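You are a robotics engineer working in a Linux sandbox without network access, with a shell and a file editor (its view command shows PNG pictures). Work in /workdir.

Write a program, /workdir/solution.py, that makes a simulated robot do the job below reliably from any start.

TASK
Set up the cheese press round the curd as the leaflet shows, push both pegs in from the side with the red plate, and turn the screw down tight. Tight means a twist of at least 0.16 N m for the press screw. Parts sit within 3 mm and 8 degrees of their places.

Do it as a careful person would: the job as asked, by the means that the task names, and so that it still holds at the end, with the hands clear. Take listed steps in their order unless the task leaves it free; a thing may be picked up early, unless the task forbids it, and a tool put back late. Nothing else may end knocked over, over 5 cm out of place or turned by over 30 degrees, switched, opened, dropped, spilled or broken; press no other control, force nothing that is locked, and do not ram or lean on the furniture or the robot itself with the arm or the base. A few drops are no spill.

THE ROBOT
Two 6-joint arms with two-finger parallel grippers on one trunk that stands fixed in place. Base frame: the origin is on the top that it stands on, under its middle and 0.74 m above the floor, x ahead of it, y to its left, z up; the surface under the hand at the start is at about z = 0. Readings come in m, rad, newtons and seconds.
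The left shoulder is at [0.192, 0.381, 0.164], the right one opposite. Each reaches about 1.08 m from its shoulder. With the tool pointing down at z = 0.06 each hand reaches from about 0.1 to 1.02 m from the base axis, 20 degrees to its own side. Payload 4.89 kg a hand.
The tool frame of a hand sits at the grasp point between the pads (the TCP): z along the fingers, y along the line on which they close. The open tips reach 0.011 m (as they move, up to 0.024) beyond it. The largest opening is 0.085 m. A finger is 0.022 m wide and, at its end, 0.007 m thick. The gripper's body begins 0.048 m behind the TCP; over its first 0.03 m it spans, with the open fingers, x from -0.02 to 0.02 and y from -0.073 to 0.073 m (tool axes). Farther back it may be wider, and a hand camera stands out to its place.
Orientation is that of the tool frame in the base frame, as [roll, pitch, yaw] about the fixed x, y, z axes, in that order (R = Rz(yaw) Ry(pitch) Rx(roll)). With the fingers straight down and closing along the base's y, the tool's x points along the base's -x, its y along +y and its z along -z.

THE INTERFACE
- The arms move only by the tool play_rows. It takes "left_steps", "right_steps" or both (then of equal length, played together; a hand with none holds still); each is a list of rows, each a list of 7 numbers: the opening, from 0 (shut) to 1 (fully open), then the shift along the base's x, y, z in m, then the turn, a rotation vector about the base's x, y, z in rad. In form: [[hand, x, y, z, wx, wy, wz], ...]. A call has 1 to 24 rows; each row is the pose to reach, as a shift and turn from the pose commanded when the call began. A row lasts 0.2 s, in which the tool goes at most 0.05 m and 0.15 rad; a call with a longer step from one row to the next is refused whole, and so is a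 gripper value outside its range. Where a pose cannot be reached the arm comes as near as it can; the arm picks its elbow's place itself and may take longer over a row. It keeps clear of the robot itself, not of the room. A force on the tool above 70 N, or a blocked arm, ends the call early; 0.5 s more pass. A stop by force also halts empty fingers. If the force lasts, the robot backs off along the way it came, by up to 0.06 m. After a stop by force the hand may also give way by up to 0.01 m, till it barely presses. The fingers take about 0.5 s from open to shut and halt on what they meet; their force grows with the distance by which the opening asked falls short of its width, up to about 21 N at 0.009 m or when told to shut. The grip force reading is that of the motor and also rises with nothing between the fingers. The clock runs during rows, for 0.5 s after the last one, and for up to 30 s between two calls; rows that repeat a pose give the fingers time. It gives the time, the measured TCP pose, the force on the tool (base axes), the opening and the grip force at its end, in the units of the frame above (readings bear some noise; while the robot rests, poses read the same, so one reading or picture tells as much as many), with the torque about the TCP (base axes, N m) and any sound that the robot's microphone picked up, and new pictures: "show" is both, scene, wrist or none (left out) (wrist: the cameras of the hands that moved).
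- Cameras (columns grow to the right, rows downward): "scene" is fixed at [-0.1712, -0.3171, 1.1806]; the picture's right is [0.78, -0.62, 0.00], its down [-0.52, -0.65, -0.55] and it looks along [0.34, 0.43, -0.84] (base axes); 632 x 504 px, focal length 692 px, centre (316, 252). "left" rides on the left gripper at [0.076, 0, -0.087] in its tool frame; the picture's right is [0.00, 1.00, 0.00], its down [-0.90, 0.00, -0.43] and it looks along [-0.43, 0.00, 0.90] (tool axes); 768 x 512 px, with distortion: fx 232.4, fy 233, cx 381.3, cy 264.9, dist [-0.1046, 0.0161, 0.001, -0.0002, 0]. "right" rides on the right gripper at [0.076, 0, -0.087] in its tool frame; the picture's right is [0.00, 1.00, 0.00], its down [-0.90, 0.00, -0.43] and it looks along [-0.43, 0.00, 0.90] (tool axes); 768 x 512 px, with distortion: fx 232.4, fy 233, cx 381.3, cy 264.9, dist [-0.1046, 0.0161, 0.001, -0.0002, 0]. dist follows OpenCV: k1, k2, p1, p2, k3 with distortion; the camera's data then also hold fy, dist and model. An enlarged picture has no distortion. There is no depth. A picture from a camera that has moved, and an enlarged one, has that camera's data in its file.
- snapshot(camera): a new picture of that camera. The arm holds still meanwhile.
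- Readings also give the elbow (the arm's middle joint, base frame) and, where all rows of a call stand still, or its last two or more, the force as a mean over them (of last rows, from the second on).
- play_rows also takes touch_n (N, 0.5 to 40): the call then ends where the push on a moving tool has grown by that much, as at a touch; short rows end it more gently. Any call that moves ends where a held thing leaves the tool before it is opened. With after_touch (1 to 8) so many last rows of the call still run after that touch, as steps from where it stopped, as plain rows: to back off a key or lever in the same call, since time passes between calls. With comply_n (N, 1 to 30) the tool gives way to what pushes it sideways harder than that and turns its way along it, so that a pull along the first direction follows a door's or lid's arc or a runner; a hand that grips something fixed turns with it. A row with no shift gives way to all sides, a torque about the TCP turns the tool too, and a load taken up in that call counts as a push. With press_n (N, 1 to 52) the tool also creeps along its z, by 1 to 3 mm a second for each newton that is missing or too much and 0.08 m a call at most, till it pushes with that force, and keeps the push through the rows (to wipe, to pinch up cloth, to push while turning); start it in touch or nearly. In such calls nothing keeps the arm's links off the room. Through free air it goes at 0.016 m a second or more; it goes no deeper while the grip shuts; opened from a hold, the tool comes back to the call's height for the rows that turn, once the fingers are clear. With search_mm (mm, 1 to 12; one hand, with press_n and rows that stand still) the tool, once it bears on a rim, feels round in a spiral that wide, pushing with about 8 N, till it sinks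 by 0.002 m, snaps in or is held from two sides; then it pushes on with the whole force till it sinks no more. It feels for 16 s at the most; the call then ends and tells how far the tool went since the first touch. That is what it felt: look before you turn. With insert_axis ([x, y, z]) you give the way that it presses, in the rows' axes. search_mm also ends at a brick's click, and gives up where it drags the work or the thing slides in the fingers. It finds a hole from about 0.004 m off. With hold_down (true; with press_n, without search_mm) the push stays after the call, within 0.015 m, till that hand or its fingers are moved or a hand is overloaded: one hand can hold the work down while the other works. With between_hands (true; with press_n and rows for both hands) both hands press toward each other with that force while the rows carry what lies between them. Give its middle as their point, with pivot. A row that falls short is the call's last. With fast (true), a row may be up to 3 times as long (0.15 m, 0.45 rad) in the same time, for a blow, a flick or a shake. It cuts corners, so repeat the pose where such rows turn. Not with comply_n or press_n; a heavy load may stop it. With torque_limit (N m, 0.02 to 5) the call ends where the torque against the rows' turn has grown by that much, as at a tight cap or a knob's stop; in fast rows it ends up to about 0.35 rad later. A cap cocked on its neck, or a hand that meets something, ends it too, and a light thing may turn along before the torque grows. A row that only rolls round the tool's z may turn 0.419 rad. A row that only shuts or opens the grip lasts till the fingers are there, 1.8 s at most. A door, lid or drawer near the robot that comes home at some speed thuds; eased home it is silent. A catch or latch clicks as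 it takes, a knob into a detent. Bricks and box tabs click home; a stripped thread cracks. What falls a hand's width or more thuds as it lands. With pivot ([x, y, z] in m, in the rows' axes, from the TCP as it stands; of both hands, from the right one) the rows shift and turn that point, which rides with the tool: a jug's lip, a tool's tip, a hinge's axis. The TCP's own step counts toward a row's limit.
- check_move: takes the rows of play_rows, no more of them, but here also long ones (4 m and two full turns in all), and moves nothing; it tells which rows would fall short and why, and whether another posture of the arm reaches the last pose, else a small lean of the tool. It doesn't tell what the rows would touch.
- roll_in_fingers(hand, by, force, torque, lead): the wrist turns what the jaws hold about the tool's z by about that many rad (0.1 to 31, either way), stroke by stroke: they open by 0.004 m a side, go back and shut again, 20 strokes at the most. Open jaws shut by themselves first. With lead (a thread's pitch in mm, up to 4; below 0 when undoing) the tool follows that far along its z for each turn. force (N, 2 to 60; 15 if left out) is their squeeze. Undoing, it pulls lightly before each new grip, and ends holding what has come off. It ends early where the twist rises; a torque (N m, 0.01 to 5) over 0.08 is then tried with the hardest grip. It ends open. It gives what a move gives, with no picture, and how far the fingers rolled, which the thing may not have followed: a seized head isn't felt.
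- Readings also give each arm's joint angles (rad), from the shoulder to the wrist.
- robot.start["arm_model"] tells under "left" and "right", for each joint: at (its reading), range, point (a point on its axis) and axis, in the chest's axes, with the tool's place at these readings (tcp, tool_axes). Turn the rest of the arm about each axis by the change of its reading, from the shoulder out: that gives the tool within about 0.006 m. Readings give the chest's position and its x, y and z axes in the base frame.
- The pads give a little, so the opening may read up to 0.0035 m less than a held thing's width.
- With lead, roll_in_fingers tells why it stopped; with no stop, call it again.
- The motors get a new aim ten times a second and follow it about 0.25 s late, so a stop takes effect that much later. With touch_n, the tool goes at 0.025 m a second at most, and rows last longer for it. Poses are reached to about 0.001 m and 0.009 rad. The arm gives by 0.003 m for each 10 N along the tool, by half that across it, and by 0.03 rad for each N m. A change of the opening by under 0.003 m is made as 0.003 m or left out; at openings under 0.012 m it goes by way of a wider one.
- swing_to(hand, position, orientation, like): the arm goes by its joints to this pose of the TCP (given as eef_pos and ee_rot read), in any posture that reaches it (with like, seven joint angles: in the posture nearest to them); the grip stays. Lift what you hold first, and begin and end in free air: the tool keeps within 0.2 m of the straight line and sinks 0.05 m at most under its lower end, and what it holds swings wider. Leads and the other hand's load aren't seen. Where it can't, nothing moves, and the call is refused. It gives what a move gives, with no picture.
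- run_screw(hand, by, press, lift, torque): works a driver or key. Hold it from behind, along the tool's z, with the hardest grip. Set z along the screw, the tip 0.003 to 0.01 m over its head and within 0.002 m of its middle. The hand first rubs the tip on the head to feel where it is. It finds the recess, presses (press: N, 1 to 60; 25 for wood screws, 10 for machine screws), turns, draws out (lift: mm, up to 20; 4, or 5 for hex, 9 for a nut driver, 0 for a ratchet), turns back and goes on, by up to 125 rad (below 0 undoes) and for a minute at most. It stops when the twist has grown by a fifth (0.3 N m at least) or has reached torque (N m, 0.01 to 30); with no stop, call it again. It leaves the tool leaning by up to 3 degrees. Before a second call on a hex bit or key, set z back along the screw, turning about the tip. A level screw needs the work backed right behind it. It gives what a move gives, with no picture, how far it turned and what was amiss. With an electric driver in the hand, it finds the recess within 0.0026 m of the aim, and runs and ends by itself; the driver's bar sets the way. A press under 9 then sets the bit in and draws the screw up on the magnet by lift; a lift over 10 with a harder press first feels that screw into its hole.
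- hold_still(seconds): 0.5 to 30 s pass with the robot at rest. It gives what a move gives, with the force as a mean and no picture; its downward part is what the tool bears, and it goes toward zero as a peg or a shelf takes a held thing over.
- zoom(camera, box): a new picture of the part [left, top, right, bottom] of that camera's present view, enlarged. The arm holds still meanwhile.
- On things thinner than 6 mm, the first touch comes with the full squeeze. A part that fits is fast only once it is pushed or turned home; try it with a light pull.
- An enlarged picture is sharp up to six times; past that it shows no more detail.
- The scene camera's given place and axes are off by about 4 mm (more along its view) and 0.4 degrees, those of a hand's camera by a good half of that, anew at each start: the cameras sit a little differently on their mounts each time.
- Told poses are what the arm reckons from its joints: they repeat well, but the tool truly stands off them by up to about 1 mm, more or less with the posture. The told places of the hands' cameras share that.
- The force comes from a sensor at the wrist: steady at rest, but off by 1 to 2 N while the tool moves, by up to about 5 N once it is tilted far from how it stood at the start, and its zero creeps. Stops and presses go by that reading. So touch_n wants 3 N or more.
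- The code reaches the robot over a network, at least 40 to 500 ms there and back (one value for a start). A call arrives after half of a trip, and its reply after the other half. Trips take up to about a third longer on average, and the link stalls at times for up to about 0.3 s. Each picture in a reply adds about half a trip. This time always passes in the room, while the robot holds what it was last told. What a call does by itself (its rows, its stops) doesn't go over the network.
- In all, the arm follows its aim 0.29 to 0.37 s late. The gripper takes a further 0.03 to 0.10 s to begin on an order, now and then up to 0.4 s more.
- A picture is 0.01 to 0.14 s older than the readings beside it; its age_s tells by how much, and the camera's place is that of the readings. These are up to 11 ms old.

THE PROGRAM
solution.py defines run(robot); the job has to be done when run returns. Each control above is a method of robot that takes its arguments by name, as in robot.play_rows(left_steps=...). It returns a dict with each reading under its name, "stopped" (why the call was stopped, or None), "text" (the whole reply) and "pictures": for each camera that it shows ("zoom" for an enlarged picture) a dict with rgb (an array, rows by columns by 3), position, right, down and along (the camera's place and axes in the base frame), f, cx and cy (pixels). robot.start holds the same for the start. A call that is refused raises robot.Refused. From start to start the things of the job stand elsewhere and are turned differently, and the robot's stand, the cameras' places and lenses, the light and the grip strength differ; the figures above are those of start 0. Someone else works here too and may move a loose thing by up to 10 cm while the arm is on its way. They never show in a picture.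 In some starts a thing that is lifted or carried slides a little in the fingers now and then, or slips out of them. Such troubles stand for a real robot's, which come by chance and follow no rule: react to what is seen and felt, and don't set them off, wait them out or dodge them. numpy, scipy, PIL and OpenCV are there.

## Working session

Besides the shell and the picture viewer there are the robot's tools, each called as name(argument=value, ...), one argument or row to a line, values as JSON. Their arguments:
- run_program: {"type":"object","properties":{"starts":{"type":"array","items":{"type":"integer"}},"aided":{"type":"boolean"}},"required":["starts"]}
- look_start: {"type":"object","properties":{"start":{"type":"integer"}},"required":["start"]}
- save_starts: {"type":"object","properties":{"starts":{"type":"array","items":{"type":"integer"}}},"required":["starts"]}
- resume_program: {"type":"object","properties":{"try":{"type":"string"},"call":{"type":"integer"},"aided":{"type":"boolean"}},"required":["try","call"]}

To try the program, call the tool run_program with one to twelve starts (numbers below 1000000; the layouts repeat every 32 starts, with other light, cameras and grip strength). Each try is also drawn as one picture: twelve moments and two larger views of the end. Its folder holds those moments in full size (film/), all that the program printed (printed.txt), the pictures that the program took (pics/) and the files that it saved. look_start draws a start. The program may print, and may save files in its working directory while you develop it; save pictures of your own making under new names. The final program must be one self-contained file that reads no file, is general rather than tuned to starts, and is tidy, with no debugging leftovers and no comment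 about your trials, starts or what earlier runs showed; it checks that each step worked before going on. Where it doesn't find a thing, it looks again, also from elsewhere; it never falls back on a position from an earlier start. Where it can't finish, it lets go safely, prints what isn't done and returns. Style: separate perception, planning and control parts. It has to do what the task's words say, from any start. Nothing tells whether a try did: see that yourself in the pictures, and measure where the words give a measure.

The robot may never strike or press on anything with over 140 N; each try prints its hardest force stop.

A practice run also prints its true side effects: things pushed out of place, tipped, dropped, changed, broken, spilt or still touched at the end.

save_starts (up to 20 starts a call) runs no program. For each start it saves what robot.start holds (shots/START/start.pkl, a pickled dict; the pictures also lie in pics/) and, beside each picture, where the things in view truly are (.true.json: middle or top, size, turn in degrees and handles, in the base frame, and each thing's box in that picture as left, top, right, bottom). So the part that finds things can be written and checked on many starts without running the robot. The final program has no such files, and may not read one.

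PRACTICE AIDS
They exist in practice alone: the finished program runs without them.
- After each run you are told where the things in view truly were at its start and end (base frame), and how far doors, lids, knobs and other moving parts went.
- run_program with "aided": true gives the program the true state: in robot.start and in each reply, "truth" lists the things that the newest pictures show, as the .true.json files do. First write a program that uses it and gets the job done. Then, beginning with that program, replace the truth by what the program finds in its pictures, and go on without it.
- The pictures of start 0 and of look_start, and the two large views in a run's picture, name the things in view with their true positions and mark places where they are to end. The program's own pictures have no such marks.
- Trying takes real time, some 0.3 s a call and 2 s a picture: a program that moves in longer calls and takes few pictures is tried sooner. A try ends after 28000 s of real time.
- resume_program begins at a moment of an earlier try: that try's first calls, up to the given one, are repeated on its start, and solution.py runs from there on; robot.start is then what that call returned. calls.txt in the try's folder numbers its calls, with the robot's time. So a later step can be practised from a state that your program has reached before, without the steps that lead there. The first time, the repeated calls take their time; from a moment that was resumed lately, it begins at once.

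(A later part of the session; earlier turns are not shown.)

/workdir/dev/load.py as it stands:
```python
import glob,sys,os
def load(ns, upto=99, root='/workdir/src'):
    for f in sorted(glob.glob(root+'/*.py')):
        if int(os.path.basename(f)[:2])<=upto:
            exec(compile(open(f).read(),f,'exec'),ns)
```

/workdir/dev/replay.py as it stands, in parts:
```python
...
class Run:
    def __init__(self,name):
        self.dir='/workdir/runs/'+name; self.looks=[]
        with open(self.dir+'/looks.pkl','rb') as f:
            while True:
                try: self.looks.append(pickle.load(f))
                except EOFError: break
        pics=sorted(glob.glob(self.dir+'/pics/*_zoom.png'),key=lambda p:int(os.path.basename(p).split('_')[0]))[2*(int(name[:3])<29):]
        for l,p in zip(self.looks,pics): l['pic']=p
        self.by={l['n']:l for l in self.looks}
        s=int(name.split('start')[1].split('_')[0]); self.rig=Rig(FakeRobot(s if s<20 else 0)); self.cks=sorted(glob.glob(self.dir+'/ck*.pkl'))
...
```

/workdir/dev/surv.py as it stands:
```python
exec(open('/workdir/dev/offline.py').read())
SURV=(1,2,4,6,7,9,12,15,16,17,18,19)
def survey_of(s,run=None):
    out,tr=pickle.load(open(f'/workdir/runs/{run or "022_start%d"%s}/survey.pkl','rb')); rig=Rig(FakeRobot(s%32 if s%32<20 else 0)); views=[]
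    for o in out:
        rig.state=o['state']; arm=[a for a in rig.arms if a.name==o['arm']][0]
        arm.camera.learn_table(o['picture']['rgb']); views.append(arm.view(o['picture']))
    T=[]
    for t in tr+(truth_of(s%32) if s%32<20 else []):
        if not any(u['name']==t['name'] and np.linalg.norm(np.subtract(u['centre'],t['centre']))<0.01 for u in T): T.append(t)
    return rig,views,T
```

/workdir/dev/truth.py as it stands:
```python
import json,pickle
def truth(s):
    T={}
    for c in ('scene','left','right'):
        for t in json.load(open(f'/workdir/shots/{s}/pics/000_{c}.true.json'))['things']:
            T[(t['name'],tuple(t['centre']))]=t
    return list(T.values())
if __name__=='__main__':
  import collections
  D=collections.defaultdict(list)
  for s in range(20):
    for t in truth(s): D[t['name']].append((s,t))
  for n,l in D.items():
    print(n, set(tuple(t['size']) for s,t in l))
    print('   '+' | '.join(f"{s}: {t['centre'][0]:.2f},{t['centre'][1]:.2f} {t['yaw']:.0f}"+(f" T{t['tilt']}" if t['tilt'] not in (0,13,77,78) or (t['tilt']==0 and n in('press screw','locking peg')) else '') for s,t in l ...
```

run_program(
  starts=[132,133,134,137,140,143,145,146],
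)

```text
start 132: the program ran to its end; ended at 1166 s after 558 calls; force stops 0; side effects: none; picture: runs/045_start132/film.png
truly, at the start (base frame, m): cheese press base middle [0.352, 0.019, 0.021], turned -98.0 degrees; press post middle [0.104, -0.24, 0.014], turned -154.0 degrees; locking peg middle [0.068, -0.113, 0.006], turned -75.0 degrees; press post middle [0.592, -0.245, 0.096], turned 164.0 degrees; locking peg middle [0.562, -0.31, 0.006], turned -15.0 degrees; whey dish middle [0.093, 0.2, 0.012], turned 116.0 degrees; drainer middle [0.255, 0.383, 0.009], turned 35.0 degrees; round curd middle [0.245, 0.264, 0.018], turned 140.0 degrees; mould hoop middle [0.113, -0.032, 0.026], turned 129.0 degrees; follower middle [0.291, -0.169, 0.017], turned 112.0 degrees; pressure block middle [0.267, -0.253, 0.013], turned 43.0 degrees; cross beam middle [0.23, 0.015, 0.015], turned -90.0 degrees; press screw middle [0.355, -0.372, 0.016], turned -162.0 degrees; leaflet middle [0.599, 0.082, 0.133], turned -84.0 degrees; post holder middle [0.445, -0.24, 0.017], turned -90.0 degrees; gingerbread man middle [0.46, -0.445, 0.045], turned -90.0 degrees
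truly, at the end (base frame, m): cheese press base middle [0.352, 0.018, 0.021], turned -99.0 degrees; press post middle [0.365, 0.105, 0.107], turned -99.0 degrees; locking peg middle [0.334, -0.068, 0.182], turned -98.0 degrees; press post middle [0.339, -0.069, 0.107], turned -99.0 degrees; locking peg middle [0.362, 0.106, 0.182], turned -99.0 degrees; whey dish middle [0.353, 0.018, 0.048], turned 138.0 degrees; drainer middle [0.353, 0.018, 0.049], turned -19.0 degrees; round curd middle [0.353, 0.018, 0.063], turned 102.0 degrees; mould hoop middle [0.352, 0.018, 0.071], turned 105.0 degrees; follower middle [0.352, 0.018, 0.097], turned 133.0 degrees; pressure block middle [0.352, 0.018, 0.115], turned 79.0 degrees; cross beam middle [0.352, 0.018, 0.169], turned -99.0 degrees; press screw middle [0.352, 0.018, 0.173], turned -151.0 degrees; door gable middle [0.475, -0.575, 0.059], turned -90.0 degrees; side wall middle [0.375, -0.575, 0.038], turned -90.0 degrees; leaflet middle [0.618, -0.815, 0.133], turned -90.0 degrees
the press is set up, pegged and tight

start 133: the program ran to its end; ended at 1496 s after 614 calls; force stops 0; side effects: none; picture: runs/045_start133/film.png
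truly, at the start (base frame, m): cheese press base middle [0.414, -0.1, 0.021], turned -76.0 degrees; press post middle [0.27, -0.286, 0.096], turned -3.0 degrees; locking peg middle [0.35, -0.289, 0.006], turned -54.0 degrees; press post middle [0.296, -0.365, 0.096], turned 148.0 degrees; locking peg middle [0.131, -0.315, 0.01], turned -118.0 degrees; whey dish middle [0.2, 0.11, 0.012], turned 130.0 degrees; drainer middle [0.116, 0.274, 0.009], turned 72.0 degrees; round curd middle [0.316, 0.297, 0.018], turned -81.0 degrees; mould hoop middle [0.437, 0.11, 0.026], turned -111.0 degrees; follower middle [0.253, -0.193, 0.017], turned 13.0 degrees; pressure block middle [0.567, -0.377, 0.013], turned -171.0 degrees; cross beam middle [0.118, -0.111, 0.015], turned 100.0 degrees; press screw middle [0.568, -0.478, 0.016], turned -170.0 degrees; leaflet middle [0.619, -0.045, 0.133], turned -90.0 degrees; yellow lollipop middle [0.355, -0.557, 0.037], turned -90.0 degrees; gingerbread man middle [0.46, -0.545, 0.045], turned -90.0 degrees
truly, at the end (base frame, m): cheese press base middle [0.414, -0.1, 0.021], turned -76.0 degrees; press post middle [0.436, -0.185, 0.107], turned 104.0 degrees; locking peg middle [0.431, -0.186, 0.182], turned -77.0 degrees; press post middle [0.393, -0.014, 0.107], turned 104.0 degrees; locking peg middle [0.389, -0.015, 0.182], turned -76.0 degrees; whey dish middle [0.414, -0.1, 0.048], turned 145.0 degrees; drainer middle [0.414, -0.1, 0.049], turned -19.0 degrees; round curd middle [0.414, -0.099, 0.063], turned -126.0 degrees; mould hoop middle [0.414, -0.1, 0.071], turned -127.0 degrees; follower middle [0.414, -0.1, 0.097], turned 13.0 degrees; pressure block middle [0.414, -0.1, 0.115], turned -141.0 degrees; cross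 beam middle [0.414, -0.1, 0.169], turned 104.0 degrees; press screw middle [0.414, -0.1, 0.173], turned -159.0 degrees; door gable middle [0.475, -0.675, 0.059], turned -90.0 degrees; side wall middle [0.375, -0.675, 0.038], turned -90.0 degrees; yellow lollipop middle [0.355, -0.557, 0.037], turned -90.0 degrees
truly, parts that move: hall door turns from 0 (shut) to 100 (open) degrees: 69 at the start, 69 to 69 on the way, 69 at the end; hall door handle turns from 0 (shut) to 40 (open) degrees: -0 at the start, -0 to -0 on the way, -0 at the end
trouble: the left arm could not go all the way
trouble: the left arm could not go all the way
trouble: the left arm could not go all the way
trouble: the left arm could not go all the way
trouble: the left arm could not go all the way
trouble: the left arm could not go all the way
the press is set up, pegged and tight

start 134: the program ran to its end; ended at 1160 s after 532 calls; force stops 0; side effects: none; picture: runs/045_start134/film.png
truly, at the start (base frame, m): cheese press base middle [0.339, 0.014, 0.021], turned -91.0 degrees; press post middle [0.297, -0.171, 0.096], turned -4.0 degrees; locking peg middle [0.349, -0.207, 0.007], turned 16.0 degrees; press post middle [0.14, -0.2, 0.096], turned -24.0 degrees; locking peg middle [0.353, -0.376, 0.006], turned 121.0 degrees; whey dish middle [0.145, 0.224, 0.012], turned 101.0 degrees; drainer middle [0.249, 0.362, 0.009], turned 104.0 degrees; round curd middle [0.385, 0.435, 0.018], turned -180.0 degrees; mould hoop middle [0.381, 0.228, 0.026], turned 29.0 degrees; follower middle [0.173, -0.353, 0.017], turned 94.0 degrees; pressure block middle [0.456, -0.108, 0.013], turned -80.0 degrees; cross beam middle [0.143, 0.009, 0.015], turned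 -66.0 degrees; press screw middle [0.466, 0.089, 0.016], turned 72.0 degrees; leaflet middle [0.624, 0.052, 0.133], turned -89.0 degrees; post holder middle [0.445, -0.24, 0.017], turned -90.0 degrees; curd saucer middle [0.41, 0.335, 0.004], turned -90.0 degrees
truly, at the end (base frame, m): cheese press base middle [0.339, 0.014, 0.021], turned -91.0 degrees; press post middle [0.337, -0.074, 0.107], turned 89.0 degrees; locking peg middle [0.333, -0.074, 0.182], turned -91.0 degrees; press post middle [0.34, 0.102, 0.107], turned 89.0 degrees; locking peg middle [0.335, 0.102, 0.182], turned -92.0 degrees; whey dish middle [0.339, 0.014, 0.048], turned 71.0 degrees; drainer middle [0.339, 0.013, 0.049], turned 44.0 degrees; round curd middle [0.338, 0.014, 0.063], turned 120.0 degrees; mould hoop middle [0.339, 0.013, 0.071], turned -2.0 degrees; follower middle [0.339, 0.014, 0.097], turned 139.0 degrees; pressure block middle [0.339, 0.014, 0.115], turned -66.0 degrees; cross beam middle [0.339, 0.014, 0.169], turned -91.0 degrees; press screw middle [0.339, 0.014, 0.173], turned 128.0 degrees; door gable middle [0.475, -0.575, 0.059], turned -90.0 degrees; side wall middle [0.375, -0.575, 0.038], turned -90.0 degrees; garden board middle [0.38, -0.815, 0.011], turned -90.0 degrees
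trouble: the post slipped out of the right hand
the press is set up, pegged and tight

start 137: the program ran to its end; ended at 1702 s after 656 calls; force stops 0; side effects: none; picture: runs/045_start137/film.png
truly, at the start (base frame, m): cheese press base middle [0.367, 0.013, 0.021], turned 98.0 degrees; press post middle [0.367, -0.33, 0.096], turned 55.0 degrees; locking peg middle [0.272, -0.138, 0.006], turned -7.0 degrees; press post middle [0.158, -0.138, 0.025], turned -44.0 degrees; locking peg middle [0.373, -0.261, 0.006], turned -48.0 degrees; whey dish middle [0.062, 0.141, 0.012], turned 176.0 degrees; drainer middle [0.261, 0.443, 0.009], turned 68.0 degrees; round curd middle [0.291, 0.31, 0.018], turned 54.0 degrees; mould hoop middle [0.419, 0.228, 0.026], turned -81.0 degrees; follower middle [0.279, -0.191, 0.017], turned 159.0 degrees; pressure block middle [0.167, -0.213, 0.013], turned -20.0 degrees; cross beam middle [0.22, 0.029, 0.015], turned -94.0 degrees; press screw middle [0.391, -0.171, 0.016], turned -12.0 degrees; leaflet middle [0.624, 0.076, 0.133], turned -89.0 degrees; gingerbread man middle [0.46, -0.445, 0.045], turned -90.0 degrees; post holder middle [0.451, -0.233, 0.017], turned -83.0 degrees
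truly, at the end (base frame, m): cheese press base middle [0.365, 0.013, 0.021], turned 98.0 degrees; press post middle [0.378, -0.074, 0.107], turned 98.0 degrees; locking peg middle [0.381, -0.073, 0.182], turned 98.0 degrees; press post middle [0.353, 0.1, 0.107], turned -82.0 degrees; locking peg middle [0.357, 0.101, 0.182], turned 100.0 degrees; whey dish middle [0.365, 0.012, 0.048], turned -160.0 degrees; drainer middle [0.365, 0.012, 0.049], turned -60.0 degrees; round curd middle [0.366, 0.011, 0.063], turned 18.0 degrees; mould hoop middle [0.366, 0.011, 0.071], turned -87.0 degrees; follower middle [0.365, 0.011, 0.097], turned -178.0 degrees; pressure block middle [0.366, 0.01, 0.115], turned -27.0 degrees; cross beam middle [0.365, 0.013, 0.169], turned -82.0 degrees; press screw middle [0.365, 0.013, 0.173], turned -1.0 degrees; door gable middle [0.475, -0.575, 0.059], turned -90.0 degrees; side wall middle [0.375, -0.575, 0.038], turned -90.0 degrees; garden board middle [0.38, -0.815, 0.011], turned -90.0 degrees
trouble: the left arm found no free route
trouble: the post would not go into its place
the press is set up, pegged and tight

start 140: the program ran to its end; ended at 1526 s after 603 calls; force stops 0; side effects: none; picture: runs/045_start140/film.png
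truly, at the start (base frame, m): cheese press base middle [0.382, -0.046, 0.021], turned -98.0 degrees; press post middle [0.088, -0.11, 0.096], turned 8.0 degrees; locking peg middle [0.54, -0.316, 0.006], turned 103.0 degrees; press post middle [0.23, -0.175, 0.015], turned 51.0 degrees; locking peg middle [0.24, -0.125, 0.007], turned -179.0 degrees; whey dish middle [0.263, 0.215, 0.012], turned -84.0 degrees; drainer middle [0.28, 0.389, 0.009], turned -116.0 degrees; round curd middle [0.458, 0.225, 0.018], turned -69.0 degrees; mould hoop middle [0.426, 0.131, 0.026], turned -4.0 degrees; follower middle [0.045, -0.297, 0.017], turned -3.0 degrees; pressure block middle [0.235, -0.036, 0.013], turned 119.0 degrees; cross beam middle [0.162, 0.096, 0.015], turned -92.0 degrees; press screw middle [0.165, -0.184, 0.016], turned 5.0 degrees; leaflet middle [0.619, 0.005, 0.133], turned -90.0 degrees; gingerbread man middle [0.46, -0.495, 0.045], turned -90.0 degrees; post holder middle [0.376, -0.288, 0.017], turned -103.0 degrees
truly, at the end (base frame, m): cheese press base middle [0.382, -0.046, 0.021], turned -98.0 degrees; press post middle [0.37, -0.133, 0.107], turned 82.0 degrees; locking peg middle [0.366, -0.132, 0.182], turned -98.0 degrees; press post middle [0.394, 0.041, 0.107], turned -98.0 degrees; locking peg middle [0.391, 0.041, 0.182], turned -98.0 degrees; whey dish middle [0.383, -0.046, 0.048], turned -93.0 degrees; drainer middle [0.384, -0.046, 0.049], turned 176.0 degrees; round curd middle [0.383, -0.046, 0.063], turned -107.0 degrees; mould hoop middle [0.383, -0.046, 0.071], turned -26.0 degrees; follower middle [0.383, -0.045, 0.097], turned -41.0 degrees; pressure block middle [0.384, -0.045, 0.115], turned 111.0 degrees; cross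 beam middle [0.383, -0.046, 0.169], turned -98.0 degrees; press screw middle [0.383, -0.046, 0.173], turned 146.0 degrees; door gable middle [0.475, -0.625, 0.059], turned -90.0 degrees; side wall middle [0.375, -0.625, 0.038], turned -90.0 degrees; wall rack middle [0.425, -0.625, 0.009], turned -90.0 degrees
trouble: the hoop is not where it was seen
trouble: the left arm could not go all the way
trouble: the post slipped out of the left hand
the press is set up, pegged and tight

start 143: the program ran to its end; ended at 1175 s after 547 calls; force stops 0; side effects: none; picture: runs/045_start143/film.png
truly, at the start (base frame, m): cheese press base middle [0.337, -0.077, 0.021], turned -92.0 degrees; press post middle [0.472, -0.043, 0.096], turned -122.0 degrees; locking peg middle [0.15, -0.553, 0.006], turned -151.0 degrees; press post middle [0.339, -0.367, 0.096], turned 177.0 degrees; locking peg middle [0.311, -0.26, 0.006], turned -50.0 degrees; whey dish middle [0.329, 0.136, 0.012], turned -91.0 degrees; drainer middle [0.328, 0.28, 0.009], turned -49.0 degrees; round curd middle [0.481, 0.275, 0.021], turned 120.0 degrees; mould hoop middle [0.472, 0.081, 0.026], turned -6.0 degrees; follower middle [0.14, -0.223, 0.017], turned -5.0 degrees; pressure block middle [0.12, -0.111, 0.013], turned 106.0 degrees; cross beam middle [0.23, -0.085, 0.015], turned -90.0 degrees; press screw middle [0.219, -0.316, 0.016], turned -5.0 degrees; leaflet middle [0.619, -0.045, 0.133], turned -90.0 degrees; yellow lollipop middle [0.355, -0.557, 0.037], turned -90.0 degrees; post holder middle [0.445, -0.34, 0.017], turned -90.0 degrees
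truly, at the end (base frame, m): cheese press base middle [0.337, -0.077, 0.021], turned -92.0 degrees; press post middle [0.34, 0.011, 0.107], turned -92.0 degrees; locking peg middle [0.337, 0.01, 0.182], turned -92.0 degrees; press post middle [0.334, -0.165, 0.107], turned -92.0 degrees; locking peg middle [0.33, -0.165, 0.182], turned -91.0 degrees; whey dish middle [0.337, -0.078, 0.048], turned -107.0 degrees; drainer middle [0.337, -0.077, 0.049], turned -96.0 degrees; round curd middle [0.337, -0.077, 0.063], turned 103.0 degrees; mould hoop middle [0.337, -0.077, 0.071], turned -8.0 degrees; follower middle [0.337, -0.077, 0.097], turned 7.0 degrees; pressure block middle [0.337, -0.078, 0.115], turned 134.0 degrees; cross beam middle [0.338, -0.077, 0.169], turned -92.0 degrees; press screw middle [0.338, -0.077, 0.173], turned -110.0 degrees; door gable middle [0.475, -0.675, 0.059], turned -90.0 degrees; side wall middle [0.375, -0.675, 0.038], turned -90.0 degrees; yellow lollipop middle [0.355, -0.557, 0.037], turned -90.0 degrees
truly, parts that move: hall door turns from 0 (shut) to 100 (open) degrees: 69 at the start, 69 to 69 on the way, 69 at the end
trouble: the follower is not where it was seen
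the press is set up, pegged and tight

start 145: the program ran to its end; ended at 1173 s after 535 calls; force stops 0; side effects: none; picture: runs/045_start145/film.png
truly, at the start (base frame, m): cheese press base middle [0.361, -0.078, 0.021], turned -89.0 degrees; press post middle [0.621, -0.436, 0.096], turned 47.0 degrees; locking peg middle [0.284, -0.318, 0.006], turned -94.0 degrees; press post middle [0.47, -0.187, 0.096], turned 28.0 degrees; locking peg middle [0.266, -0.362, 0.006], turned -68.0 degrees; whey dish middle [0.245, 0.133, 0.012], turned -95.0 degrees; drainer middle [0.276, 0.279, 0.009], turned 109.0 degrees; round curd middle [0.553, 0.234, 0.018], turned 142.0 degrees; mould hoop middle [0.452, 0.331, 0.026], turned -90.0 degrees; pressure block middle [0.615, -0.3, 0.013], turned 80.0 degrees; cross beam middle [0.223, -0.091, 0.015], turned -100.0 degrees; press screw middle [0.407, -0.279, 0.044], turned -40.0 degrees; leaflet middle [0.619, -0.045, 0.133], turned -90.0 degrees; gingerbread man middle [0.46, -0.545, 0.045], turned -90.0 degrees; yellow lollipop middle [0.355, -0.557, 0.037], turned -90.0 degrees; door gable middle [0.475, -0.675, 0.059], turned -90.0 degrees
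truly, at the end (base frame, m): cheese press base middle [0.361, -0.078, 0.021], turned -89.0 degrees; press post middle [0.359, 0.01, 0.107], turned 91.0 degrees; locking peg middle [0.359, -0.166, 0.182], turned -89.0 degrees; press post middle [0.363, -0.166, 0.107], turned 91.0 degrees; locking peg middle [0.354, 0.01, 0.182], turned -88.0 degrees; whey dish middle [0.361, -0.079, 0.048], turned -94.0 degrees; drainer middle [0.361, -0.078, 0.049], turned 65.0 degrees; round curd middle [0.361, -0.077, 0.063], turned 99.0 degrees; mould hoop middle [0.361, -0.078, 0.071], turned -105.0 degrees; follower middle [0.361, -0.077, 0.097], turned -56.0 degrees; pressure block middle [0.361, -0.078, 0.115], turned 113.0 degrees; cross beam middle [0.361, -0.078, 0.169], turned -89.0 degrees; press screw middle [0.361, -0.078, 0.173], turned -5.0 degrees; door gable middle [0.475, -0.675, 0.059], turned -90.0 degrees; side wall middle [0.375, -0.675, 0.038], turned -90.0 degrees; yellow lollipop middle [0.355, -0.557, 0.037], turned -90.0 degrees
truly, parts that move: hall door turns from 0 (shut) to 100 (open) degrees: 69 at the start, 69 to 69 on the way, 69 at the end
trouble: the curd has to be taken another way
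trouble: the block slipped out of the right hand
the press is set up, pegged and tight

start 146: the program ran to its end; ended at 1188 s after 548 calls; force stops 0; side effects: none; picture: runs/045_start146/film.png
truly, at the start (base frame, m): cheese press base middle [0.343, 0.121, 0.021], turned -93.0 degrees; press post middle [0.451, 0.229, 0.096], turned 53.0 degrees; locking peg middle [0.145, -0.235, 0.006], turned 32.0 degrees; press post middle [0.341, -0.043, 0.096], turned -154.0 degrees; locking peg middle [0.152, -0.335, 0.006], turned -88.0 degrees; whey dish middle [0.25, 0.318, 0.012], turned -93.0 degrees; drainer middle [0.277, 0.473, 0.009], turned -88.0 degrees; round curd middle [0.344, 0.603, 0.018], turned -58.0 degrees; mould hoop middle [0.37, 0.309, 0.026], turned -84.0 degrees; follower middle [0.132, 0.127, 0.017], turned 59.0 degrees; pressure block middle [0.312, -0.108, 0.013], turned -93.0 degrees; cross beam middle [0.224, 0.092, 0.015], turned -87.0 degrees; press screw middle [0.458, 0.025, 0.016], turned -179.0 degrees; leaflet middle [0.623, 0.168, 0.133], turned -89.0 degrees; curd saucer middle [0.41, 0.435, 0.004], turned -90.0 degrees; post holder middle [0.445, -0.14, 0.017], turned -90.0 degrees
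truly, at the end (base frame, m): cheese press base middle [0.343, 0.121, 0.021], turned -93.0 degrees; press post middle [0.347, 0.209, 0.107], turned 87.0 degrees; locking peg middle [0.335, 0.033, 0.182], turned -92.0 degrees; press post middle [0.339, 0.033, 0.107], turned -93.0 degrees; locking peg middle [0.344, 0.208, 0.182], turned -93.0 degrees; whey dish middle [0.343, 0.121, 0.048], turned -66.0 degrees; drainer middle [0.343, 0.121, 0.049], turned -166.0 degrees; round curd middle [0.343, 0.12, 0.063], turned -135.0 degrees; mould hoop middle [0.343, 0.121, 0.071], turned -116.0 degrees; follower middle [0.343, 0.122, 0.097], turned 86.0 degrees; pressure block middle [0.343, 0.121, 0.115], turned -81.0 degrees; cross beam middle [0.343, 0.121, 0.169], turned -93.0 degrees; press screw middle [0.343, 0.121, 0.173], turned 168.0 degrees; leaflet middle [0.618, -0.715, 0.133], turned -90.0 degrees; garden board middle [0.38, -0.715, 0.011], turned -90.0 degrees; sugar stick middle [0.224, -0.715, 0.015], turned 0.0 degrees
trouble: the beam has to be taken another way
trouble: the left arm found no free route
the press is set up, pegged and tight
```

```bash
cd /workdir; cat src/55_places.py; cat /tmp/t4.py; ls runs/045_start137 runs/045_start137/film; for r in 038 040 041; do python /tmp/t4.py $r; done
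```

```text
# ======================================================================================
# Planning: where the parts belong
# ======================================================================================

Place = namedtuple("Place", "T way entry side")
Place.__doc__ = "A part's goal pose, and the way it moves into it and from how far; `side` is None for a spot on the table."

Fit = namedtuple("Fit", "entry play slack across pushes")
Fit.__doc__ = """How a part goes in, in millimetres: its travel, the room for opening the fingers, how far short of home it
may be let go and how far to the side it may then seem to sit; and the pushes to try on it, in newtons."""

FITS = {"dish": Fit(10, 3.7, 2, 1.6, (4,)), "drainer": Fit(10, 1.7, 2, 2.5, (4, 7)), "curd": Fit(18, 4, 3, 1.6, ()),
        "hoop": Fit(41, 4, 2, 2.5, (4, 7)), "follower": Fit(21, 4, 2.5, 2.5, (4,)), "block": Fit(17, 4, 2.5, 2.5, (4, 7)),
        "post": Fit(29, 8, 2, 3.5, (4, 9, 16)), "beam": Fit(53, 6, 2, 3.5, (4, 8, 14)), "peg": Fit(42, 4, 22, 3.5, (5,)),
        "screw": Fit(50, 4, 24, 4, (4, 8))}

# For each part on the press's axis: the part that centres it, and its height over that part in millimetres.
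STACK = {"dish": ("base", 36), "drainer": ("dish", 3.8), "curd": ("drainer", 5), "hoop": ("drainer", 5),
         "follower": ("hoop", 36), "block": ("follower", 21.3), "screw": ("beam", -16.3)}

# So much of a part's play is used to bring it nearer to the base's axis, lest small offsets add up in the stack.
INWARD = 0.5 * MM


def supports_of(scene, kind, side):
    """The parts besides the base that settle where a part has to go."""
    if kind == "peg":
        return [scene.fitted("post", side), scene.fitted("beam")]
    return [] if kind in ("dish", "post", "beam") else [scene.fitted(STACK[kind][0])]


def place_of(scene, kind, side=0):
    """Where a part belongs in the press as it stands."""
    base, supports, way = scene.base.T, supports_of(scene, kind, side), -Z
    if kind == "post":
        T = base @ shift(side * POST_SPAN, 0, BASE_TOP - POST_FOOT)
    elif kind == "beam":
        T = base @ shift((BASE_TOP - POST_FOOT + POST_SHOULDER) * Z)
    elif kind == "peg":
        post, beam = supports
        hole, way = apply(post.T, POST_HOLE * Z), unit(beam.T[:3, 1] * [1, 1, 0])
        to_beam_side = (apply(beam.T, [side * POST_SPAN, -BEAM_SIDE, 0]) - hole) @ way
        T = frame(hole + (to_beam_side + PEG_SHAFT) * way, -way, base[:3, 0])
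    else:
        centre = apply(supports[0].T if supports else base, STACK[kind][1] * MM * Z)
        inward = (base[:3, 3] - centre) * [1, 1, 0] * (kind != "screw")
        T = frame(centre + inward * min(0.5, INWARD / (np.linalg.norm(inward) + 1e-9)), Z, base[:3, 0])
    return Place(T, way, FITS[kind].entry * MM, side)


def turned_like(place, kind, T):
    """A place in which the part is turned as much like the pose T as its symmetry allows."""
    P = max(place.T @ symmetries(kind), key=lambda P: np.sum(P[:3, :3] * T[:3, :3]))
    return place._replace(T=P if kind in FOLDS else frame(P[:3, 3], P[:3, 2], T[:3, 0]))


def open_places(scene, kind):
    return [place_of(scene, kind, side) for side in ((-1, 1) if KIT.count(kind) > 1 else (0,)) if not scene.fitted(kind, side)]


def next_kind(scene):
    """The kind of part that the leaflet calls for next, or None once all are in."""
    return next((kind for kind in KIT[1:] if not all(part.fitted for part in scene.of_kind(kind))), None)


def misfit(kind, T, place):
    """How a part at the pose T stands off a place: short of home along the way in, across that way, and in angle."""
    middle = BODIES[kind].middle
    offset = apply(place.T, middle) - apply(T, middle)
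    short = offset @ place.way
    axes = (2, 0) if kind in FOLDS else (2,)
    angle = max(angle_between(T[:3, a] * (np.sign(T[:3, a] @ place.T[:3, a]) if a == 0 or kind in REVERSIBLE else 1),
                              place.T[:3, a]) for a in axes)
    return short, np.linalg.norm(offset - short * place.way), angle


def seat(scene, part):
    """Books a part as fitted if it sits in one of its open places; tells whether it does."""
    kind = part.kind
    for place in open_places(scene, kind):
        short, across, angle = misfit(kind, part.T, place)
        if (-(0.014 if kind == "screw" else 6 * MM) < short < (FITS[kind].slack + 0.5) * MM
                and across < FITS[kind].across * MM and angle < np.radians(6)):
            if kind not in ("peg", "screw"):
                aside = (part.middle - apply(place.T, part.body.middle)) * [1, 1, 0]
                part.T = shift(aside * (kind in STACK)) @ place.T
            part.fitted, part.side = True, place.side
            return True
    return False


def landings(scene, kind, place):
    """Poses in which a part may come to rest when it slips out over its place: more or less in, askew, or toppled."""
    middle, lean = apply(place.T, BODIES[kind].middle), 0.012 / BODIES[kind].radius
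    sides = [apply(turn(Z, k * np.pi / 3), X) for k in range(6)]
    askew = [shift(far * side) @ turn_about(middle, tilt * np.cross(side, Z)) @ place.T
             for side, far, tilt in itertools.product(sides, (0.006, 0.014), (-lean, 0, lean))]
    toppled = [shift(*(middle + aside)[:2], middle[2] - 0.02) @ turn(Z, yaw) @ rest for rest in rests_of(kind)[1:] * (kind in STACK)
               for aside in [0 * X] + [0.02 * side for side in sides] for yaw in np.arange(6 if abs(rest[2, 2]) < 0.99 else 1) * 1.1]
    return ([shift(-back * place.way) @ place.T for back in np.arange(0, place.entry, 0.008)]
            + [scene.lowered(kind, T) for T in (askew + toppled) * (kind != "peg")])


def table_poses(kind):
    """The poses in which a part may be let go on the table; from a tilted one, follower and beam sink upright."""
    rests = rests_of(kind)
    if kind in ("follower", "beam"):
        return [rests[0], set_down(kind, tipped(42)), rests[1]]
    return rests[1:2] if kind in ("peg", "screw") else rests


def table_places(scene, thing, near):
    """Places on the bare table where a thing could be set down, the roomiest and nearest first."""
    spots = np.array(list(itertools.product(np.arange(0.1, 0.52, 0.02), np.arange(-0.5, scene.left_edge - 0.08, 0.02), [0.01])))
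    room = np.min([scene.distance(spots, 0.25, [thing])] + [capsule.depth(spots) - 0.03 for capsule in scene.stand], 0)
    merit = np.minimum(room, thing.body.radius + 0.06) - 0.1 * np.linalg.norm(spots - near * [1, 1, 0], axis=1)
    merit -= np.maximum(0.29 - np.min([np.linalg.norm((spots - base)[:, :2], axis=1) for base in scene.bases], 0), 0)
    for _ in range(6):
        spot = spots[np.argmax(merit)]
        merit[np.linalg.norm(spots - spot, axis=1) < 0.09] = -1
        for rest in table_poses(thing.kind):
            for yaw in np.arange(1 if abs(rest[2, 2]) > 0.99 and thing.kind not in FOLDS else 8) * 3 * np.pi / 4:
                T = shift(*spot[:2], 0) @ turn(Z, yaw) @ rest
                if scene.distance(apply(T, skin_of(thing.kind)[0][::5]), 0.03, [thing]).min() > 0.015:
                    yield Place(T, -Z, 0.008, None)
import pickle,glob,sys,numpy as np
for d in sorted(sum([glob.glob(f'/workdir/runs/{b}_*') for b in sys.argv[1:]],[])):
    last={}
    with open(d+'/looks.pkl','rb') as f:
        while True:
            try: l=pickle.load(f)
            except EOFError: break
            for t in l['truth']: last[t['name']]=t
    b=last['cheese press base']; c=np.array(b['centre'])
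    print(d[-12:],*[f"{n.split()[-1]} {np.round((np.array(last[n]['centre'])-c)[:2]*1000).astype(int)}" for n in ('whey dish','drainer','round curd','mould hoop','follower','pressure block','press screw')])
print(b)
runs/045_start137:
calls.txt
film
film.png
pics
printed.txt
solution.py

runs/045_start137/film:
00_0s.png
01_50s.png
02_87s.png
03_168s.png
04_254s.png
05_383s.png
06_597s.png
07_826s.png
08_1074s.png
09_1260s.png
10_1478s.png
11_1702s.png
/038_start32 dish [0 0] drainer [ 0 -1] curd [0 0] hoop [ 1 -1] follower [ 1 -1] block [ 1 -1] screw [ 0 -1]
/038_start33 dish [ 1 -1] drainer [ 1 -1] curd [ 1 -1] hoop [1 0] follower [1 0] block [2 1] screw [1 0]
/038_start35 dish [ 0 -1] drainer [ 1 -1] curd [1 0] hoop [1 0] follower [ 2 -1] block [ 2 -1] screw [-1  0]
/038_start39 dish [1 0] drainer [2 0] curd [3 0] hoop [ 2 -1] follower [ 2 -1] block [ 2 -1] screw [1 0]
/038_start40 dish [1 0] drainer [1 1] curd [1 1] hoop [1 0] follower [1 0] block [0 0] screw [0 0]
/038_start43 dish [ 0 -1] drainer [ 0 -1] curd [ 0 -1] hoop [1 0] follower [1 0] block [1 0] screw [0 0]
/038_start46 dish [1 0] drainer [1 0] curd [2 0] hoop [1 0] follower [1 0] block [0 0] screw [0 0]
/038_start48 dish [0 0] drainer [ 0 -1] curd [ 1 -1] hoop [ 1 -1] follower [1 0] block [ 1 -1] screw [ 0 -1]
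{'name': 'cheese press base', 'centre': [0.338, 0.013, 0.021], 'size': [0.236, 0.136, 0.041], 'yaw': -90.0, 'tilt': 0, 'foot_top_z': [0.0, 0.041]}
040_start100 dish [ 1 -1] drainer [ 1 -1] curd [ 1 -1] hoop [ 1 -1] follower [1 0] block [1 0] screw [0 0]
040_start101 dish [1 0] drainer [0 1] curd [0 0] hoop [0 1] follower [0 0] block [0 0] screw [0 1]
040_start104 dish [0 1] drainer [1 1] curd [1 1] hoop [1 2] follower [1 1] block [1 0] screw [0 1]
040_start107 dish [0 0] drainer [0 0] curd [ 0 -1] hoop [1 0] follower [1 1] block [2 1] screw [ 0 -1]
040_start108 dish [ 1 -1] drainer [1 0] curd [1 0] hoop [1 0] follower [1 1] block [2 1] screw [0 0]
/040_start96 dish [-1  0] drainer [-1 -1] curd [ 0 -1] hoop [ 0 -1] follower [ 0 -1] block [ 0 -1] screw [0 0]
/040_start97 dish [ 1 -1] drainer [ 0 -1] curd [0 0] hoop [ 1 -1] follower [1 0] block [1 0] screw [0 0]
/040_start99 dish [0 0] drainer [1 0] curd [2 0] hoop [2 0] follower [3 0] block [3 0] screw [0 0]
{'name': 'cheese press base', 'centre': [0.362, 0.306, 0.021], 'size': [0.236, 0.136, 0.041], 'yaw': -88.0, 'tilt': 0, 'foot_top_z': [0.0, 0.041]}
041_start102 dish [-1 -1] drainer [-1 -1] curd [0 0] hoop [0 0] follower [1 0] block [ 0 -1] screw [127  75]
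041_start105 dish [-1  0] drainer [0 1] curd [0 0] hoop [0 0] follower [1 0] block [0 0] screw [  30 -179]
041_start106 dish [ 1 -1] drainer [ 1 -1] curd [ 0 -1] hoop [1 0] follower [ 2 -1] block [ 2 -1] screw [1 0]
041_start109 dish [0 0] drainer [1 0] curd [0 0] hoop [0 0] follower [0 0] block [1 0] screw [0 0]
041_start111 dish [0 0] drainer [0 0] curd [-1 -1] hoop [352 523] follower [-197 -146] block [-217  -34] screw [-118 -239]
041_start112 dish [0 0] drainer [0 0] curd [ 0 -1] hoop [0 0] follower [0 0] block [0 0] screw [0 0]
041_start114 dish [0 0] drainer [1 1] curd [1 1] hoop [0 1] follower [0 0] block [0 0] screw [0 0]
/041_start98 dish [0 0] drainer [0 0] curd [ 0 -1] hoop [0 0] follower [0 0] block [-1  1] screw [0 0]
{'name': 'cheese press base', 'centre': [0.349, 0.012, 0.021], 'size': [0.236, 0.136, 0.041], 'yaw': 91.0, 'tilt': 0, 'foot_top_z': [0.0, 0.041]}
```

```bash
cd /workdir; ls runs/045_start137/pics | grep png | sort -n | tr '\n' ' ' | sed 's/_zoom.png//g'; echo; cat runs/045_start137/pics/$(ls runs/045_start137/pics | grep json | sort -n | sed -n 100p); cat dev/offline.py; cat dev/mont.py; sed -n 1,110p src/30_camera.py
```

```text
000_left.png 000_right.png 000_scene.png 001 002 005 007 010 012 018 021 023 026 028 031 033 038 040 043 045 048 050 053 060 063 068 070 071 077 079 084 087 088 096 097 099 100 107 108 111 112 113 116 117 118 125 132 135 141 145 146 147 149 150 151 158 163 165 166 172 177 178 180 181 187 193 194 196 197 204 207 208 210 211 218 223 225 232 235 236 238 239 246 251 253 260 262 263 265 266 272 275 277 284 287 288 290 291 297 303 305 307 313 316 317 320 321 322 325 326 327 329 330 331 339 340 341 343 344 345 352 353 354 357 358 359 366 367 368 370 371 372 386 388 393 396 398 400 405 409 414 416 423 425 426 428 429 435 440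 442 449 452 453 455 456 463 467 469 476 478 479 481 482 488 489 498 503 505 511 515 516 518 519 524 525 527 528 535 536 545 550 552 559 562 563 564 566 567 568 574 578 580 584 588 591 592 691 692 694 697 701 704 712 
{"position": [0.2096, -0.0886, 0.2144], "right": [-0.7194, 0.6946, 0.0102], "down": [0.6795, 0.7068, -0.1967], "along": [-0.1438, -0.1346, -0.9804], "f": 455.0, "cx": 378.2, "cy": 303.1, "age_s": 0.116}import sys,pickle,collections,time,types,os; sys.path.insert(0,'/workdir/dev')
from load import load; load(globals())
exec(open('/workdir/dev/devkit.py').read())
from mont import mont
from truth import truth as truth_of
class FakeRobot:
    class Refused(Exception): pass
    def __init__(self,s): self.start=pickle.load(open(f'/workdir/shots/{s}/start.pkl','rb'))
    def zoom(self,camera,box): return dict(pictures=dict(zoom=dict(rgb=self.start['pictures'][camera]['rgb'],f=194.6,cx=381.15,cy=265.4)))
def rig_of(s):
    rig=Rig(FakeRobot(s)); S=rig.scene
    if os.path.exists(f'/workdir/viz/found{s}.pkl'):
        for kind,T,sc in pickle.load(open(f'/workdir/viz/found{s}.pkl','rb'))[0]:
            next(t for t in S.parts+S.bystanders if t.kind==kind and t.T is None).T=T
    fill_from_truth(S,truth_of(s)); return rig
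import sys, cv2, numpy as np
def mont(files, out, cols=3, scale=1.0):
    ims=[cv2.imread(f) if isinstance(f,str) else f for f in files]
    h=max(i.shape[0] for i in ims); w=max(i.shape[1] for i in ims)
    rows=(len(ims)+cols-1)//cols
    M=np.zeros((rows*h,cols*w,3),np.uint8)
    for k,i in enumerate(ims):
        M[(k//cols)*h:(k//cols)*h+i.shape[0],(k%cols)*w:(k%cols)*w+i.shape[1]]=i
    if scale!=1: M=cv2.resize(M,None,fx=scale,fy=scale,interpolation=cv2.INTER_AREA)
    cv2.imwrite(out,M)
if __name__=='__main__':
    mont(sys.argv[4:],sys.argv[1],int(sys.argv[2]),float(sys.argv[3]))
# ======================================================================================
# Perception: pictures, and fitting the models' edges to them
# ======================================================================================


# Ranges of warmth, greenness and brightness, as logarithms relative to the table's colour.
COLOURS = {"table": ((-0.14, 0.17), (-0.05, 0.05), (-1.0, 0.6)), "blue": ((-2, -0.14), (-0.12, 0.06), (-3, 1)),
           "green": ((-2, 0.1), (0.12, 1), (-2, 1)), "red": ((0.3, 3), (-1, -0.13), (-2, 1)),
           "wood": ((0.42, 1.3), (0.005, 0.17), (-1.0, 1)), "brass": ((0.35, 3), (0.0, 0.5), (-1.4, 1)),
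           "brown": ((0.48, 1.4), (-0.12, -0.005), (-1.6, 0.1)), "cream": ((0.36, 0.72), (0.0, 0.09), (-0.6, 1)),
           "white": ((0.17, 0.5), (-0.04, 0.03), (-0.9, 1)), "paper": ((0.2, 0.7), (-0.04, 0.07), (-0.3, 1)),
           "steel": ((0.15, 0.62), (-0.045, 0.035), (-2, 1)), "black": ((-0.1, 0.58), (-0.08, 0.05), (-3, -0.55))}
COLOUR_SOFTNESS = (0.1, 0.025, 0.2)


def tints_of(rgb):
    r, g, b = np.moveaxis(np.log(np.asarray(rgb, np.float32) + 10), -1, 0)
    return np.stack([r - b, g - (r + b) / 2, (r + g + b) / 3], -1)


def likeness(tints, colour):
    """How well tints go with a colour, from 0 to 1."""
    (low, high), soft = np.float32(COLOURS[colour]).T, np.float32(COLOUR_SOFTNESS)
    a, b, c = np.moveaxis(np.clip(np.minimum(tints - low, high - tints) / soft + 0.5, 0, 1), -1, 0)
    return a * b * c


class Camera:
    """A hand's camera: its lens, how it truly sits on its mount, and the tint in which it shows the table."""

    def __init__(self, picture):
        self.size = np.array(picture["rgb"].shape[1::-1])
        self.lens = np.array([[picture["f"], 0, picture["cx"]], [0, picture.get("fy", picture["f"]), picture["cy"]], [0, 0, 1]])
        self.distortion = np.array(picture.get("dist", np.zeros(5)), float)
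        self.correction, self.calibrated = np.eye(4), False
        self.doubt = np.array([2.5 * MM] * 3 + [0.004] * 3)
        self.samples = []
        self.learn_table(picture["rgb"])

    def box_round(self, points):
        """The part of the plain picture to enlarge: round points in the mount's frame, or else all that is clear of the fingers."""
        low, high = self.size * [0.125, 0], self.size * [0.875, 0.75]
        if points is not None:
            points = np.maximum(apply(inverse(self.correction), points), [-np.inf, -np.inf, 0.01])
            pixels = cv2.projectPoints(points, np.zeros(3), np.zeros(3), self.lens, self.distortion)[0][:, 0]
            low, high = np.clip([pixels.min(0), pixels.max(0)], 0, self.size)
        half = self.size * np.clip(((high - low) / self.size).max(), 1 / 6, 1) / 2
        middle = np.clip((low + high) / 2, half, self.size - half)
        return [int(round(v)) for v in (*(middle - half), *(middle + half))]

    def learn_table(self, rgb):
        tints = tints_of(rgb[::6, ::6]).reshape(-1, 3)
        self.samples.append(tints[(tints[:, 0] < -0.1) & (tints[:, 2] > 4.2)])

    def table_tint(self, tints):
        """The table's tint in one picture, whose exposure is its own."""
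        table = np.median(np.vstack(self.samples), 0)
        tints = tints[::4, ::4].reshape(-1, 3)
        alike = (np.abs(tints - table) < (0.08, 0.03, 0.8)).all(1)
        return np.float32([*table[:2], np.percentile(tints[alike, 2], 60) if alike.mean() > 0.03 else table[2]])


class View:
    """One undistorted picture with its camera, the tools' poses and the robot's shapes at that moment."""

    def __init__(self, picture, camera, told, tools, screens):
        self.rgb = np.ascontiguousarray(picture["rgb"], np.uint8)
        self.camera, self.told, self.tools, self.screens = camera, told, tools, screens
        self.lens = np.array([[picture["f"], 0, picture["cx"] - 0.5], [0, picture["f"], picture["cy"] - 0.5], [0, 0, 1]])
        self.size = np.array(self.rgb.shape[1::-1])

    @property
    def pose(self):
        return self.told @ self.camera.correction

    @property
    def eye(self):
        return self.pose[:3, 3]

    @cached_property
    def tints(self):
        tints = tints_of(cv2.GaussianBlur(self.rgb, (0, 0), 0.8))
        return tints - self.camera.table_tint(tints)

    @cached_property
    def unscreened(self):
        """A mask of the pixels that show no part of the robot."""
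        columns, rows = np.meshgrid(*[np.arange(3.5, n, 8) for n in self.size])
        rays = unit(np.stack([columns, rows, 1 + 0 * rows], -1).reshape(-1, 3) @ (self.pose[:3, :3] @ np.linalg.inv(self.lens)).T)
        far = np.minimum(self.eye[2] / np.maximum(-rays[:, 2], 1e-3), 0.85)[:, None]
        robot = hidden(self.eye + far * rays, self.eye, self.screens) | hidden(self.eye + 0.16 * rays, self.eye, self.screens)
        robot = cv2.dilate(robot.reshape(rows.shape).astype(np.float32), np.ones((3, 3)))
        return 1 - cv2.resize(robot, tuple(self.size), interpolation=cv2.INTER_LINEAR).round()

    def project(self, points):
        """Pixel positions of points; far outside the picture for those behind the camera."""
        p = apply(inverse(self.pose), points) @ self.lens.T
        return np.where(p[..., 2:] > 0.01, p[..., :2] / np.maximum(p[..., 2:], 0.01), -1e4)

    def shows(self, pixels, border=2):
        return np.all((pixels >= border) & (pixels <= self.size - 1 - border), -1)

    def colours_at(self, pixels, blur):
        """Colours at rows of pixel positions, in the picture smoothed by `blur` pixels."""
        low = np.maximum(pixels.min((0, 1)) - 3 * blur - 2, 0).astype(int)
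        high = (pixels.max((0, 1)) + 3 * blur + 3).astype(int)
        part = cv2.GaussianBlur(self.rgb[low[1]:high[1], low[0]:high[0]].astype(np.float32), (0, 0), blur)
        return cv2.remap(part, (pixels - low).astype(np.float32), None, cv2.INTER_LINEAR, borderMode=cv2.BORDER_REPLICATE)
```

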